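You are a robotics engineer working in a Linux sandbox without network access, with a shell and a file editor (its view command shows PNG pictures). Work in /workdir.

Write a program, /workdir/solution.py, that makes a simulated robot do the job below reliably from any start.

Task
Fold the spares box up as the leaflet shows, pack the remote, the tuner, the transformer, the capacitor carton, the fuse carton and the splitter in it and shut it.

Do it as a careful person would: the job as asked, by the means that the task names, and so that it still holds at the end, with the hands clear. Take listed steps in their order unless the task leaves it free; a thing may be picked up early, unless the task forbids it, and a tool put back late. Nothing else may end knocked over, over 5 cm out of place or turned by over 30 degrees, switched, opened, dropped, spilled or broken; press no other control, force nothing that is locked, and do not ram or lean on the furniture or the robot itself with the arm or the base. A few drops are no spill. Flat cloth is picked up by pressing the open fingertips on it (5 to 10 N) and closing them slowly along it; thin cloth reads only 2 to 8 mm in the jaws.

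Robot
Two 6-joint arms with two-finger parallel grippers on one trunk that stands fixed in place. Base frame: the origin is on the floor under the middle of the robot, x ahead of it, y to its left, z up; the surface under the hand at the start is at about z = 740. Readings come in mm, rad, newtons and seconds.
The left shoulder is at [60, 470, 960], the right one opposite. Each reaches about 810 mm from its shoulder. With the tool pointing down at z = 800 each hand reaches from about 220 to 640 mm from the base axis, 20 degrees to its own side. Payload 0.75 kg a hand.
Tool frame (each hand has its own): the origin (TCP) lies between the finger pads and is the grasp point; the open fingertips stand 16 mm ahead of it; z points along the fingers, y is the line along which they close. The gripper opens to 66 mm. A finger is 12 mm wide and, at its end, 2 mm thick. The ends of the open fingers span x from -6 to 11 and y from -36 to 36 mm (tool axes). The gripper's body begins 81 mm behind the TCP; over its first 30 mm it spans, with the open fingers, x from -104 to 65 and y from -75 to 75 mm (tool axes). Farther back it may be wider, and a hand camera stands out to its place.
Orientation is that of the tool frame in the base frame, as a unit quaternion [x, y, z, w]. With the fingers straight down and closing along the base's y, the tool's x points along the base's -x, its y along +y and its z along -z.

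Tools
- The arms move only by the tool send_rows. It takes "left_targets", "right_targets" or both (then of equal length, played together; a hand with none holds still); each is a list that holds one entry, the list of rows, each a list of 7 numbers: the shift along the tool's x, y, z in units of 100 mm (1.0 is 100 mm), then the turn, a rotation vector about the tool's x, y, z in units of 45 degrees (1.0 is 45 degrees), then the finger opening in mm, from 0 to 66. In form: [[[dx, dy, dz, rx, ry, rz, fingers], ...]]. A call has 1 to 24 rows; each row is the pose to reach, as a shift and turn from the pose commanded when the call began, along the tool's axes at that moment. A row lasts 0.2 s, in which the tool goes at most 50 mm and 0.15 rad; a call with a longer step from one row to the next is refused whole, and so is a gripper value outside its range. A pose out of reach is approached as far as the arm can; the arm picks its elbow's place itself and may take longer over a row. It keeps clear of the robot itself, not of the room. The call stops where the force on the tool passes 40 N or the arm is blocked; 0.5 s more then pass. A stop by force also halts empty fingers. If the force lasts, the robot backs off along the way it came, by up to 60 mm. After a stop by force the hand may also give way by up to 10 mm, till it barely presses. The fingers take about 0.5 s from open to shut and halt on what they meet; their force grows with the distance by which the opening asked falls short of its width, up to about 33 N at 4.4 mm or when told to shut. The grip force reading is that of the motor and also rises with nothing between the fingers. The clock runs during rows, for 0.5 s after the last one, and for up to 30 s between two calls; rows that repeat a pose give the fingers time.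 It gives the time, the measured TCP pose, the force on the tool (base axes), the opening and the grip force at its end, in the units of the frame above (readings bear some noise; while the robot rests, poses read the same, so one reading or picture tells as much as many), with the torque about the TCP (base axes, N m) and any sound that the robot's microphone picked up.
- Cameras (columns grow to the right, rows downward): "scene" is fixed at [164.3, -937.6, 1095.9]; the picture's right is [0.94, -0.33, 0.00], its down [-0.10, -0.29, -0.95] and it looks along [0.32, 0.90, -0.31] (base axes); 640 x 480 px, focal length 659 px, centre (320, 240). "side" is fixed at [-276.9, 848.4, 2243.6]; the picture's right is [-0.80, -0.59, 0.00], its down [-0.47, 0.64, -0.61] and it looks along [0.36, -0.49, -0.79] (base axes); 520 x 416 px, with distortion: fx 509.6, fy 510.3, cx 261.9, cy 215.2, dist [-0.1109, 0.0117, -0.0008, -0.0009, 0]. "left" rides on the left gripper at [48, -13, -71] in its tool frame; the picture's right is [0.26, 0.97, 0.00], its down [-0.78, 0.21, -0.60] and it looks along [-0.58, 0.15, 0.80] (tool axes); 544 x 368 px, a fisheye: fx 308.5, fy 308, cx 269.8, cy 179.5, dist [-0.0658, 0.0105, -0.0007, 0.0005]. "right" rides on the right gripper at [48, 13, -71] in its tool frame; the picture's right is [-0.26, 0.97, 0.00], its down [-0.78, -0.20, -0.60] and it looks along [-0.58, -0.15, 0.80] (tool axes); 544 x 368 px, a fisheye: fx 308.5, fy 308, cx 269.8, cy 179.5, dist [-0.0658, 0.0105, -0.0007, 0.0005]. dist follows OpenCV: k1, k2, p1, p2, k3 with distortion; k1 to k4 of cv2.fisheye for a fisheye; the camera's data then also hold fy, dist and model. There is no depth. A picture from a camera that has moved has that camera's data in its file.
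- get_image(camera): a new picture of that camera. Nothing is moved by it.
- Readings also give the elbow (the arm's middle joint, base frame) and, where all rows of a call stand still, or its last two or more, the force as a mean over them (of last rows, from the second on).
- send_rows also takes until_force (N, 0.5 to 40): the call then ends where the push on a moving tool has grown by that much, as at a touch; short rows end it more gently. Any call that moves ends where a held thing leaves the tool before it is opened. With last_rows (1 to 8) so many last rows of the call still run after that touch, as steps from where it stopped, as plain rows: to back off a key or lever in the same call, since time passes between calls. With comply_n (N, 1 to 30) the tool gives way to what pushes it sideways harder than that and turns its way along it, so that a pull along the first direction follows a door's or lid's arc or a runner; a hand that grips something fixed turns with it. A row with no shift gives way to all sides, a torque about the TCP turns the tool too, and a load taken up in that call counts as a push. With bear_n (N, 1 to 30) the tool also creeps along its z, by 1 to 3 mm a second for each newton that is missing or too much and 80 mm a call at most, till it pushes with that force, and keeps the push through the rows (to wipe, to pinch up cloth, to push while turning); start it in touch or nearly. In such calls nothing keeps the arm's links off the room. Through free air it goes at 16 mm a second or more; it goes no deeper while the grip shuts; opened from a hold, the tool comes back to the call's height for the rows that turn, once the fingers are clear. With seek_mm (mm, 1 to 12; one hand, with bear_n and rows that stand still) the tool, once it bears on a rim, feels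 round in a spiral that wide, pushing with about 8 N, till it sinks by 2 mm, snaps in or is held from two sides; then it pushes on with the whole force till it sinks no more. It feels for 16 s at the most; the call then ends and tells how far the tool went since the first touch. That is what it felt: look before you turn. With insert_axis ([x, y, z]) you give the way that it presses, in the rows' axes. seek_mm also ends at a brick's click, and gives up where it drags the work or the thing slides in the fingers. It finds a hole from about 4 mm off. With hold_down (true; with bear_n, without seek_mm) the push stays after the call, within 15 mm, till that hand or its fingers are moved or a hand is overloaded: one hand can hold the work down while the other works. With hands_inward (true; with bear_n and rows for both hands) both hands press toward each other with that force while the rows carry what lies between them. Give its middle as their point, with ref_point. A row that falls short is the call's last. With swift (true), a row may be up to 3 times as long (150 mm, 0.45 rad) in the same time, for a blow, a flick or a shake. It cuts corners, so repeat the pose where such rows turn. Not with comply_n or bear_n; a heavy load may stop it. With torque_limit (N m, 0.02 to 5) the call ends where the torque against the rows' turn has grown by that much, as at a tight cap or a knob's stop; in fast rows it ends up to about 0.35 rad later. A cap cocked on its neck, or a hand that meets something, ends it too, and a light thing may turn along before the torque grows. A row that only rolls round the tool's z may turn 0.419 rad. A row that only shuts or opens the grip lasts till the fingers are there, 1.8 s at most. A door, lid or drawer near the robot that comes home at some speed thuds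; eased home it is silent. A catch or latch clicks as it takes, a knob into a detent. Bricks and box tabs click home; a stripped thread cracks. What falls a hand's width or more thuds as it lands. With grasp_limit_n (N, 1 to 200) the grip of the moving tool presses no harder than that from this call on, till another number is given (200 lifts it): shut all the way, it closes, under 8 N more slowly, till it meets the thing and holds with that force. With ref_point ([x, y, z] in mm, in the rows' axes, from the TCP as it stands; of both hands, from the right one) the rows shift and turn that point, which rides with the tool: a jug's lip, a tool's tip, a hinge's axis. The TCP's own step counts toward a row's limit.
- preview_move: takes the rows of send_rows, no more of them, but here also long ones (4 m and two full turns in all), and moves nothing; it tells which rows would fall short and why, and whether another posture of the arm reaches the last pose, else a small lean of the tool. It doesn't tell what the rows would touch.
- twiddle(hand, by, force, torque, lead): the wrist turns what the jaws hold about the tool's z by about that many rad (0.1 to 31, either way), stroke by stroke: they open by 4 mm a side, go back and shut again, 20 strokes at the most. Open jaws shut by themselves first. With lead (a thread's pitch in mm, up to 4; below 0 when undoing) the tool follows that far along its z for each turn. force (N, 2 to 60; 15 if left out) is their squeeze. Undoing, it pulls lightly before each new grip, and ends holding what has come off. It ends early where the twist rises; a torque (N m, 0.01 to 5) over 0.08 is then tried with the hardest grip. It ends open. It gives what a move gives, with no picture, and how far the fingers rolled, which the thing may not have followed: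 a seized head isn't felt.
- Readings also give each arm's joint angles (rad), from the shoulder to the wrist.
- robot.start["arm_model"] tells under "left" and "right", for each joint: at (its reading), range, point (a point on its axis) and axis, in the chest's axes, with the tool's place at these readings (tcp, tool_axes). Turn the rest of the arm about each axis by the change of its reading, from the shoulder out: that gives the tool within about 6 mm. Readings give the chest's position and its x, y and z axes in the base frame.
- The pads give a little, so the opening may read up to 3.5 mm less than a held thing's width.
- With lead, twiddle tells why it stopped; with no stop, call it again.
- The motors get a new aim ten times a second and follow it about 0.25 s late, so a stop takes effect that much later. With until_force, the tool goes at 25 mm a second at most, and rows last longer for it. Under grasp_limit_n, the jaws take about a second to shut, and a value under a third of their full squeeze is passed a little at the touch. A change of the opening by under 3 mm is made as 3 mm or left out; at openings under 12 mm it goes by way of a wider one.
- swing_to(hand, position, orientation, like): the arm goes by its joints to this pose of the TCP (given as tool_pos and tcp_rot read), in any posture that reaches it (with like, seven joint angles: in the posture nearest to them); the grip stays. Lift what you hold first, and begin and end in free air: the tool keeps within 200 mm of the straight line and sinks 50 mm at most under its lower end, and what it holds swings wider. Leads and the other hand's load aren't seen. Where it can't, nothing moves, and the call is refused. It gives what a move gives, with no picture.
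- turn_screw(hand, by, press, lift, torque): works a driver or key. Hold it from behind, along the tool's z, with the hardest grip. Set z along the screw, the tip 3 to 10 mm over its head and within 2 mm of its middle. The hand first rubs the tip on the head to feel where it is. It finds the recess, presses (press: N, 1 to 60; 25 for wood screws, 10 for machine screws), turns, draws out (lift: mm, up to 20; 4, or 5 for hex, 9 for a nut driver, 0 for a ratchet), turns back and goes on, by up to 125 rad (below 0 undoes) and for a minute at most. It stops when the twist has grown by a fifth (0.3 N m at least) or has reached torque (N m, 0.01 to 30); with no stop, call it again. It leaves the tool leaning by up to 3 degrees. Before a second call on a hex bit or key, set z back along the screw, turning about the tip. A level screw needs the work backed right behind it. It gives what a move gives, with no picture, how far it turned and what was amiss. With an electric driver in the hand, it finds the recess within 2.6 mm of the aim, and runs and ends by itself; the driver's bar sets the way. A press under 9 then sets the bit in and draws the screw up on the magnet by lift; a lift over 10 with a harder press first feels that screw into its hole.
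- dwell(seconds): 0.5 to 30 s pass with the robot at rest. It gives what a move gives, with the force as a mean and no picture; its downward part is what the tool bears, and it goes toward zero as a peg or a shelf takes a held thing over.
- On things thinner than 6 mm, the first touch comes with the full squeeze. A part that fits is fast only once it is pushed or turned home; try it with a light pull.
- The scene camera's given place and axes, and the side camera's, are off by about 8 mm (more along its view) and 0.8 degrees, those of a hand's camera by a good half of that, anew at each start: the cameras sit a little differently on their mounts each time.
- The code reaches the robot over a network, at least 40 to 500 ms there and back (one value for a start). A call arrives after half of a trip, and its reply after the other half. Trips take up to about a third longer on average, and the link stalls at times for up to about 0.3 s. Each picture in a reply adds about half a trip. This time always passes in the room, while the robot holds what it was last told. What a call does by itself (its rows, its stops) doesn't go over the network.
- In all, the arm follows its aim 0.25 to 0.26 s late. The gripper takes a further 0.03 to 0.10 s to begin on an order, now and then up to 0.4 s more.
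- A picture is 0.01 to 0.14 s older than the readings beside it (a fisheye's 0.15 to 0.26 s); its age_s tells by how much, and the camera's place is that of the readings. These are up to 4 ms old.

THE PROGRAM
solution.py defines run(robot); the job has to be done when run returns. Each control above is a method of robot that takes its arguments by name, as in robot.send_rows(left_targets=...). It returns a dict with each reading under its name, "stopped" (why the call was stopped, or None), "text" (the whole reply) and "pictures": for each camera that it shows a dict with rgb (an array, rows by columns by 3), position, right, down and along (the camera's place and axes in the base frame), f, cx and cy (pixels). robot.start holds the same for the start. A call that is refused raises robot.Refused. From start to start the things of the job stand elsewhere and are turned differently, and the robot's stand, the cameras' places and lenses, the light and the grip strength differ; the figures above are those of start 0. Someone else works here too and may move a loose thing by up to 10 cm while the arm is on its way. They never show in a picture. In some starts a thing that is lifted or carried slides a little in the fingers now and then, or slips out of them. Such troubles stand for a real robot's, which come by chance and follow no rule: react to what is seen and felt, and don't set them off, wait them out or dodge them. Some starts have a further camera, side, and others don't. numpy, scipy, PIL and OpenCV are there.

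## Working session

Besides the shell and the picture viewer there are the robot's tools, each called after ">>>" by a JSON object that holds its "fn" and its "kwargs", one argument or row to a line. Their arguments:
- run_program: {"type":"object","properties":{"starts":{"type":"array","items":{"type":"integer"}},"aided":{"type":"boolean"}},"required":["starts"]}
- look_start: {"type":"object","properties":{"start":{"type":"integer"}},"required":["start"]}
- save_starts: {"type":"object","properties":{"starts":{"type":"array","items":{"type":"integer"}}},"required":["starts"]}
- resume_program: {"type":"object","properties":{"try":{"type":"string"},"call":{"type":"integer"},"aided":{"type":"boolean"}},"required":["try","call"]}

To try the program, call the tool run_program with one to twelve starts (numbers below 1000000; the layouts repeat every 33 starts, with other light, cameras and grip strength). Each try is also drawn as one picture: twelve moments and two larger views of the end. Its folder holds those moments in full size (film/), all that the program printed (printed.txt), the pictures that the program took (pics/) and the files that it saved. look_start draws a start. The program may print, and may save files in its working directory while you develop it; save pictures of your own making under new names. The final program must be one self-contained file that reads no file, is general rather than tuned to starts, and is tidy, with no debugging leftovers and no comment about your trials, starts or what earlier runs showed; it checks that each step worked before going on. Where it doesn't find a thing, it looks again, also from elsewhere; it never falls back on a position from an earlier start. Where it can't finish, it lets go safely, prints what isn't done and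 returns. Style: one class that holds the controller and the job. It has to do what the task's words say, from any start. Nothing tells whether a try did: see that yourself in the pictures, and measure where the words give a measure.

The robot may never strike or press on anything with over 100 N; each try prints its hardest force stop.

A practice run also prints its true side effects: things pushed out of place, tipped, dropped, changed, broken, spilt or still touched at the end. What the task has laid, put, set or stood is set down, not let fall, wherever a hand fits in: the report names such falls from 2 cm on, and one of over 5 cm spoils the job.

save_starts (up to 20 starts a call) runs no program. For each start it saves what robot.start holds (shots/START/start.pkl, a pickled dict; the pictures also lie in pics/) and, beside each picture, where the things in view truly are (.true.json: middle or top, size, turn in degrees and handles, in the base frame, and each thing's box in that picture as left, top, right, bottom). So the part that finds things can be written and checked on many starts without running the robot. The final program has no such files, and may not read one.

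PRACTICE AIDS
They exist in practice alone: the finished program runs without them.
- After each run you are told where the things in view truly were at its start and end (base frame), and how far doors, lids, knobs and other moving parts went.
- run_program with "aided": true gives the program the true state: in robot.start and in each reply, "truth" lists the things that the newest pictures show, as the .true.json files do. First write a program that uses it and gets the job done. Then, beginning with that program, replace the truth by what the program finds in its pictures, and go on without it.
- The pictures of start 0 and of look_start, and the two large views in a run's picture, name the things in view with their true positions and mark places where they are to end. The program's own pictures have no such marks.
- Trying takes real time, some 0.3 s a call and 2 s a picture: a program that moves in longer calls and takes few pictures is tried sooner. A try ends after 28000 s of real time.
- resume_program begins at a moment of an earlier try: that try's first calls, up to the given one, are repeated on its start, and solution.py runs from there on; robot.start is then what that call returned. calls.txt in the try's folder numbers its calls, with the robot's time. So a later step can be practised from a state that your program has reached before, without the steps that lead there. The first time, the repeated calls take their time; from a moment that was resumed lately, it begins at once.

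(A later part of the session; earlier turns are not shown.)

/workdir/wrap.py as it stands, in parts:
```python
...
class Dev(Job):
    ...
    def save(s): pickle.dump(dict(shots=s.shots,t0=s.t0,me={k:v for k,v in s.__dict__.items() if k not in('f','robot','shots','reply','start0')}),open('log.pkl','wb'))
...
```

View /tmp/m96b.png

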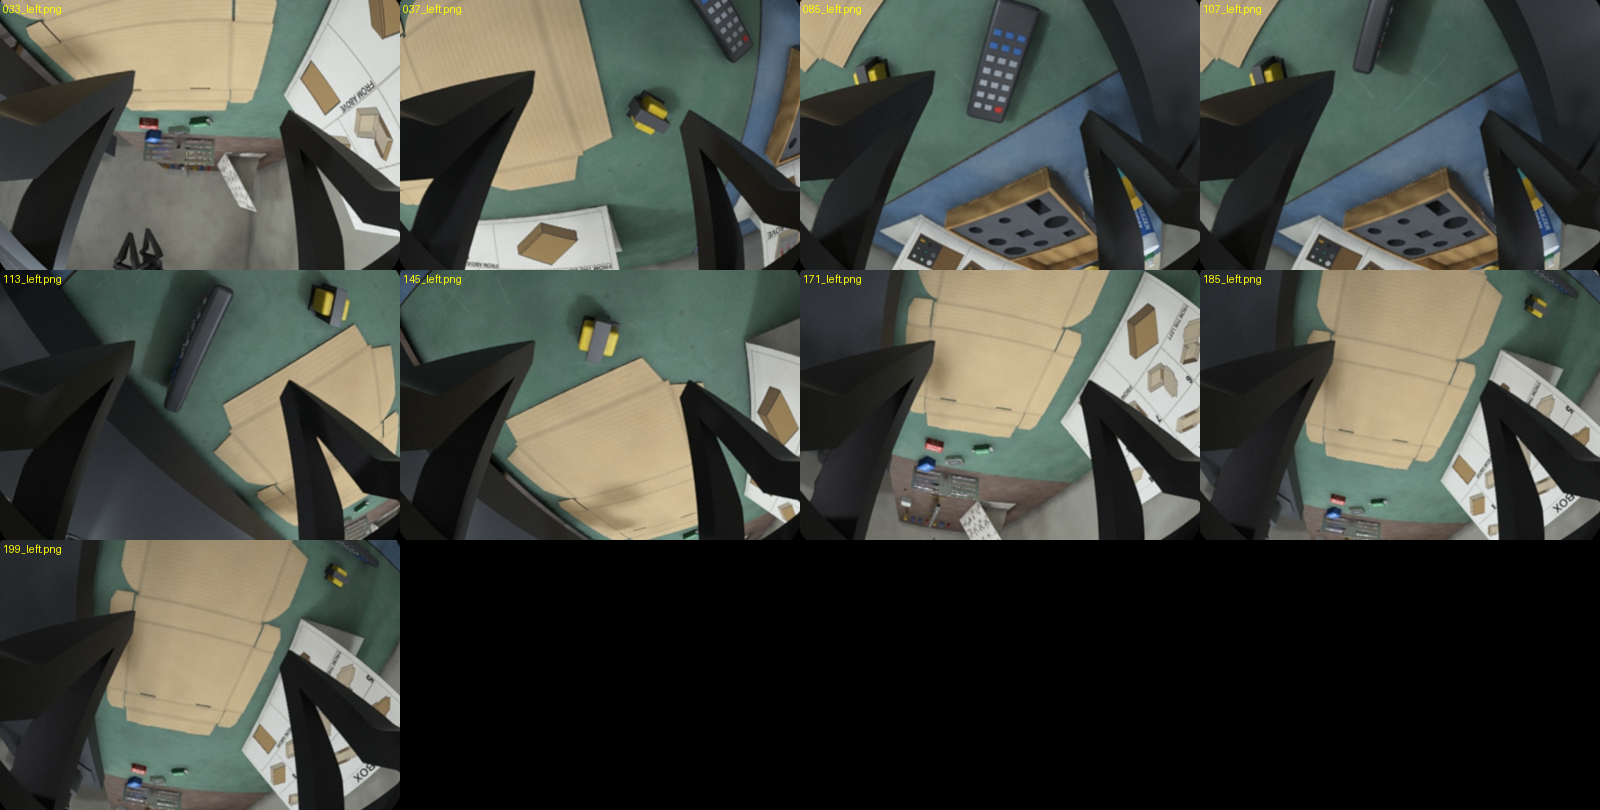

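```bash
cd /workdir && cat > /tmp/singles.py <<'EOF'
import glob, os, re
from PIL import Image, ImageDraw
for s in range(94, 106):
    d = 'runs/075_start%d' % s
    fs = sorted(glob.glob(d + '/pics/*.png'), key=lambda f: int(os.path.basename(f).split('_')[0]))
    ids = {(int(os.path.basename(f).split('_')[0]), os.path.basename(f).split('_')[1][:-4]) for f in fs}
    singles = [(n, c) for n, c in sorted(ids) if n > 76 and not ((c == 'left' and (n + 1, 'right') in ids) or (c == 'right' and (n - 1, 'left') in ids))]
    print(s, [f'{n}{c[0]}' for n, c in singles])
EOF
python /tmp/singles.py; grep -n "print(" solution.py
```

```text
94 ['514l', '547r', '580l', '613r', '646r', '678r']
95 ['87l', '120l', '255l', '257r', '577l', '612r', '647l', '680r', '703r', '707r', '740r', '773r']
96 ['85l', '107l', '113l', '145l', '600l', '633r', '668l', '701r', '735r', '768r']
97 ['84l', '116r', '573l', '606r', '639l', '672r', '705r', '737r']
98 ['87l', '539l', '572r', '605l', '639r', '666r', '670r', '703r', '736r']
99 ['85r', '118r', '577l', '610r', '643l', '668l', '672l', '705r', '737r', '770r']
100 ['87l', '119l', '145l', '147r', '293l', '295r', '560l', '593r', '627l', '660r', '693r', '726r']
101 ['83l', '115l', '564l', '599r', '633l', '658l', '691r', '725r', '754r']
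102 ['84r', '578l', '611r', '645l', '678r', '711r', '743r']
103 ['84l', '117r', '554l', '588r', '620l', '644l', '648l', '681r', '714r', '747r']
104 ['84l', '116r', '575l', '608r', '643l', '676r', '708r', '741r']
105 ['84r', '116r', '564l', '597r', '631l', '665r', '698r', '731r']
223:def footprint(name, pose, points, margin):
744:            inside = footprint(name, (0, 0, turn), offsets, glare)
745:            around = footprint(name, (0, 0, turn), offsets, glare + 6) & ~inside
767:        return np.any([footprint(other, pose, points, margin) for other, pose in self.others(name).items()], axis=0)
1329:            if (footprint(name, pose, BENCH, 8) & self.zone).any() or self.plan(name, pose)[0] > 25:
1433:                print(f'Stopped: {trouble}. Not done: {", ".join(step[0] for step in steps[done:])}.')
1437:        print('The spares box is folded, packed and shut.')
```

```bash
cd /workdir && cat > /tmp/mont3.py <<'EOF'
from PIL import Image, ImageDraw
sel = [(95, ['680_right', '703_right', '707_right', '740_right']),
       (98, ['639_right', '666_right', '670_right', '703_right']),
       (99, ['643_left', '668_left', '672_left', '705_right']),
       (101, ['633_left', '658_left', '691_right', '725_right']),
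       (103, ['620_left', '644_left', '648_left', '681_right'])]
W, H = 400, 270
M = Image.new('RGB', (W * 4, H * len(sel)))
for r, (s, names) in enumerate(sel):
    for c, n in enumerate(names):
        im = Image.open(f'runs/075_start{s}/pics/{n}.png').convert('RGB').resize((W, H))
        ImageDraw.Draw(im).text((3, 3), f'{s} {n}', fill=(255, 255, 0))
        M.paste(im, (W * c, H * r))
M.save('/tmp/retries.png')
EOF
python /tmp/mont3.py; sed -n 1190,1345p solution.py
```

```text
        Out of reach, the cost is over 1000."""
        options = [(np.linalg.norm(pose[:2] - shoulder(hand)[:2]) + 1000, way((*pose[:2], TABLE), down(hand), grip))]
        for roll, flip in product(range(-18, 19, 6), (0, 180)):
            R = rot(Z, pose[2] + flip) @ rot(X, roll) @ rot(Y, pitch) @ down(hand)
            waypoint = way((*pose[:2], TABLE + 4 + (grip * abs(sin(roll)) + 10 * abs(sin(pitch))) / 2), R, grip)
            q = self.solve(hand, waypoint)
            if q is not None and q[1] < 1.15 and q[2] > 0.5 and q[4] > 0.25 and abs(q[5]) < 2.8:
                cramped = bumps(waypoint, obstacles) + 4 * max(self.margin + 5 - clearance(hand, q), 0)
                options.append((cramped + abs(pitch) / 3 + abs(roll) + abs(q[5]), waypoint))
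        return min(options, key=lambda option: option[0])

    def plan(self, name, target):
        """The cost, hand, grasp and release with which a spare is best moved to target."""
        options, spare = [], SPARES[name]
        fixed = np.vstack([self.obstacles, folded_rim(self.state)[0] - 15 * Z])
        crowded = np.vstack([fixed, *(top_of(*other) for other in self.others(name).items())])
        for across, width in ((0, spare.width), (90, spare.length))[:1 + (spare.length <= 56)]:
            for hand, pitch in product(SIDE, range(-40, 41, 10)):
                more, release = self.holding(hand, target + across * Z, pitch, width + 8, fixed)
                for grip in (min(width + 22, 66), width + 10):
                    cost, grasp = self.holding(hand, self.spares[name] + across * Z, pitch, grip, crowded)
                    options.append((cost + more + across / 3 + (width + 22 - grip) / 2, hand, grasp, release))
        return min(options, key=lambda option: option[0])

    def seek(self, name):
        """Looks all over the mat for a spare, and gives its pose."""
        self.withdraw(*SIDE)
        pose = self.spot(name, [self.view(*shot) for hand in SIDE for shot in self.tour(hand, OVERVIEW)], BENCH)
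        if pose is None:
            raise Trouble(f'the {name} is nowhere to be seen')
        return pose

    def inspect(self, name, hand, R):
        """Looks closely for a spare round the place where it was last seen, else all over the mat, and tells whether
        it still lies there."""
        last = np.r_[self.spares[name][:2], TABLE]
        height = max(150, self.headroom(last, last) - TABLE + 10)
        aim = self.airborne(hand, way(last, axes(R[:, 2] - Z, R[:, 1]), 66, at=(-25, 0, height)))
        self.attempt(self.hop, hand, Way(aim.p - aim.R @ aim.at, aim.R))
        views = [self.view(*shot) for shot in self.snap(hand)]
        pose = self.spot(name, views, grid(*(centre + np.arange(-150, 151, 2) for centre in last[:2])))
        self.spares[name] = self.seek(name) if pose is None else pose
        return np.linalg.norm(self.spares[name][:2] - last[:2]) < 25

    def lower(self, hand, waypoint):
        """Comes down on a waypoint step by step, and gives it at the height where something holds the hand up."""
        self.move({hand: raised(waypoint, 38)}, 15, trim=True)
        for height in (25, 12, 0):
            self.move({hand: raised(waypoint, height)}, 7)
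            lag = self.tip(hand)[2] - self.aim[hand].p[2]
            if lag > 6:
                return raised(waypoint, height + lag)
        return waypoint

    def convey(self, name, hand, grasp, release, floor):
        """Takes a spare at grasp and sets it down at release, on a floor of that height."""
        def holds():
            if self.opening(hand) < 12:
                raise Trouble(f'the {name} is not in the fingers')

        self.hop(hand, self.airborne(hand, raised(grasp, 60)))
        self.move({hand: self.lower(hand, grasp)._replace(grip=0)}, hold=4)
        holds()
        self.loaded = True
        self.move({hand: raised(self.aim[hand], 35)}, 15)
        holds()
        self.hop(hand, raised(release, 60)._replace(grip=0))
        holds()
        release = self.lower(hand, raised(release, floor - 1)._replace(grip=0))
        holds()
        self.loaded = False
        self.move({hand: raised(release, 1)._replace(grip=min(self.opening(hand) + 10, 66))}, hold=3)
        self.move({hand: raised(self.aim[hand], 63)}, 15)

    def put_back(self, name, hand, grasp):
        """After a mishap, sets a spare that is still in the fingers down where it was taken, and notes where to look
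        for it."""
        self.loaded = False
        self.wait(1)
        if self.aim[hand].grip == 0 and self.opening(hand) >= 12:
            with suppress(Trouble):
                self.hop(hand, raised(grasp, 60)._replace(grip=0))
                self.lower(hand, grasp._replace(grip=0))
        self.spares[name][:2] = self.tip(hand)[:2]

    def transfer(self, name, choose, floor, limit=100):
        """Looks where a spare lies now and moves it to the pose that choose(name) gives, at a cost of up to limit."""
        found, hand = False, None
        for _ in range(7):
            target = choose(name)
            last, (cost, hand, grasp, release) = hand, self.plan(name, target)
            if last and cost > limit:
                break
            if hand != last:
                self.withdraw(*SIDE)
            elif found:
                try:
                    self.convey(name, hand, grasp, release, floor)
                except Trouble:
                    self.put_back(name, hand, grasp)
                    raise
                self.spares[name] = target
                return self.withdraw(hand)
            found = self.inspect(name, hand, grasp.R)
        raise Trouble(f'the {name} cannot be taken')

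    def needed(self, goals):
        """The part of the bench that the blank sweeps on its way to the goals, and the fingers need there."""
        flat = np.r_[self.state[:POSE.stop], np.zeros(len(HINGE))]
        zone = np.zeros(BENCH.shape[:2], np.uint8)
        fingers = np.array([(x, y, 0) for x, y in mirrored([(30, -245), (165, -160), (195, 0), (165, 160)])])
        for goal in goals:
            for flat[POSE] in np.linspace(flat[POSE], goal, 9):
                points = folded_rim(flat)[0]
                if (flat[POSE] == goal).all():
                    points = np.vstack([points, fingers + [*goal[:2], 0]])
                cv2.fillConvexPoly(zone, cv2.convexHull(np.int32((points - BENCH[0, 0])[:, 1::-1] / CELL)), 1)
        return zone > 0

    def parking(self, name):
        """A near pose outside the zone of the folding at which a spare has room round it and is easy to take."""
        spare, (x, y, _) = SPARES[name], self.spares[name]
        room = self.free & ~self.zone & ~self.crowd(name, BENCH, 22)
        room &= (BENCH[..., 0] > 235) & (BENCH[..., 0] < self.foot - 30)
        stretch = np.linalg.norm((BENCH - shoulder('left' if y > -60 else 'right'))[..., :2], axis=2)
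        cost = np.linalg.norm(BENCH[..., :2] - (x, y), axis=2) / 50 + np.maximum(stretch - 560, 0) / 10
        options = []
        for turn in range(0, 180, 30):
            shape = within(grid(*[np.arange(-88, 89, CELL)] * 2), 0, 0, turn, spare.length + 28, spare.width + 28)
            fitting = np.where(cv2.erode(np.uint8(room), np.uint8(shape)), cost, np.inf)
            pose = *BENCH.reshape(-1, 3)[fitting.argmin(), :2], turn
            options.append((fitting.min() + self.plan(name, pose)[0], pose))
        if min(options)[0] == np.inf:
            raise Trouble(f'there is no room to lay the {name} aside')
        return np.array(min(options)[1], float)

    def clear(self):
        """Lays the spares elsewhere that are in the way of the folding or hard to reach."""
        for name, pose in self.spares.items():
            if (footprint(name, pose, BENCH, 8) & self.zone).any() or self.plan(name, pose)[0] > 25:
                if not any(self.attempt(self.transfer, name, self.parking, 0) for _ in range(5)):
                    raise Trouble(f'the {name} is in the way')
        self.look()

    def uncover(self, name):
        """Slides the raised lid away from over a spare and lays that aside."""
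        if self.attempt(self.settle, self.places['packing'] - 90 * Y):
            self.attempt(self.transfer, name, self.parking, 0)
        self.look()

    def pack(self, name):
        """Lays a spare in its place in the tray, till a look shows that something covers the card there."""
        for limit in (30, 100, 100, 100, 100):
            laid = (self.attempt(self.settle, self.places['packing'])
                    and self.attempt(self.transfer, name, self.slot, CARD, limit))
            mat, thing, _ = self.seen(self.look(), top_of(name, self.slot(name), 0.8) + CARD * Z)
```

View /tmp/retries.png

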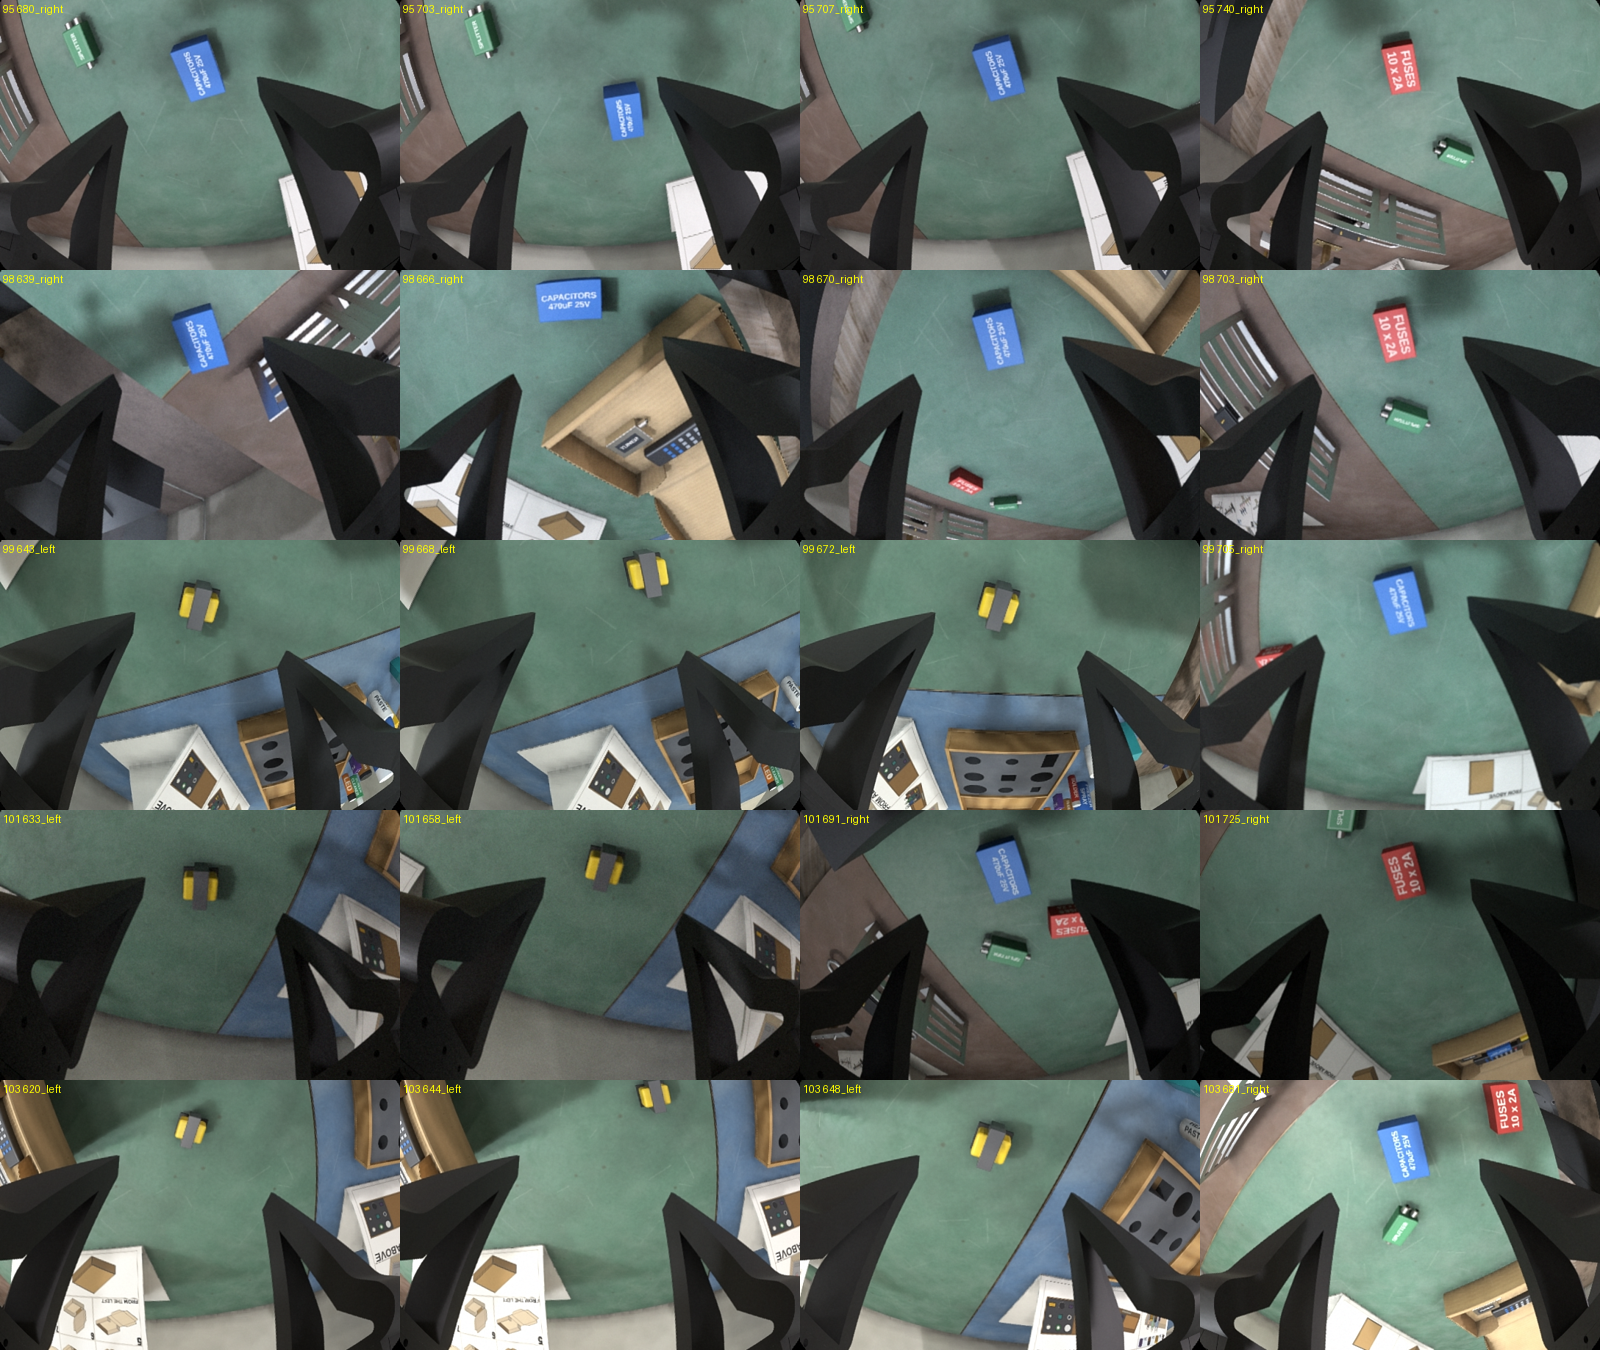

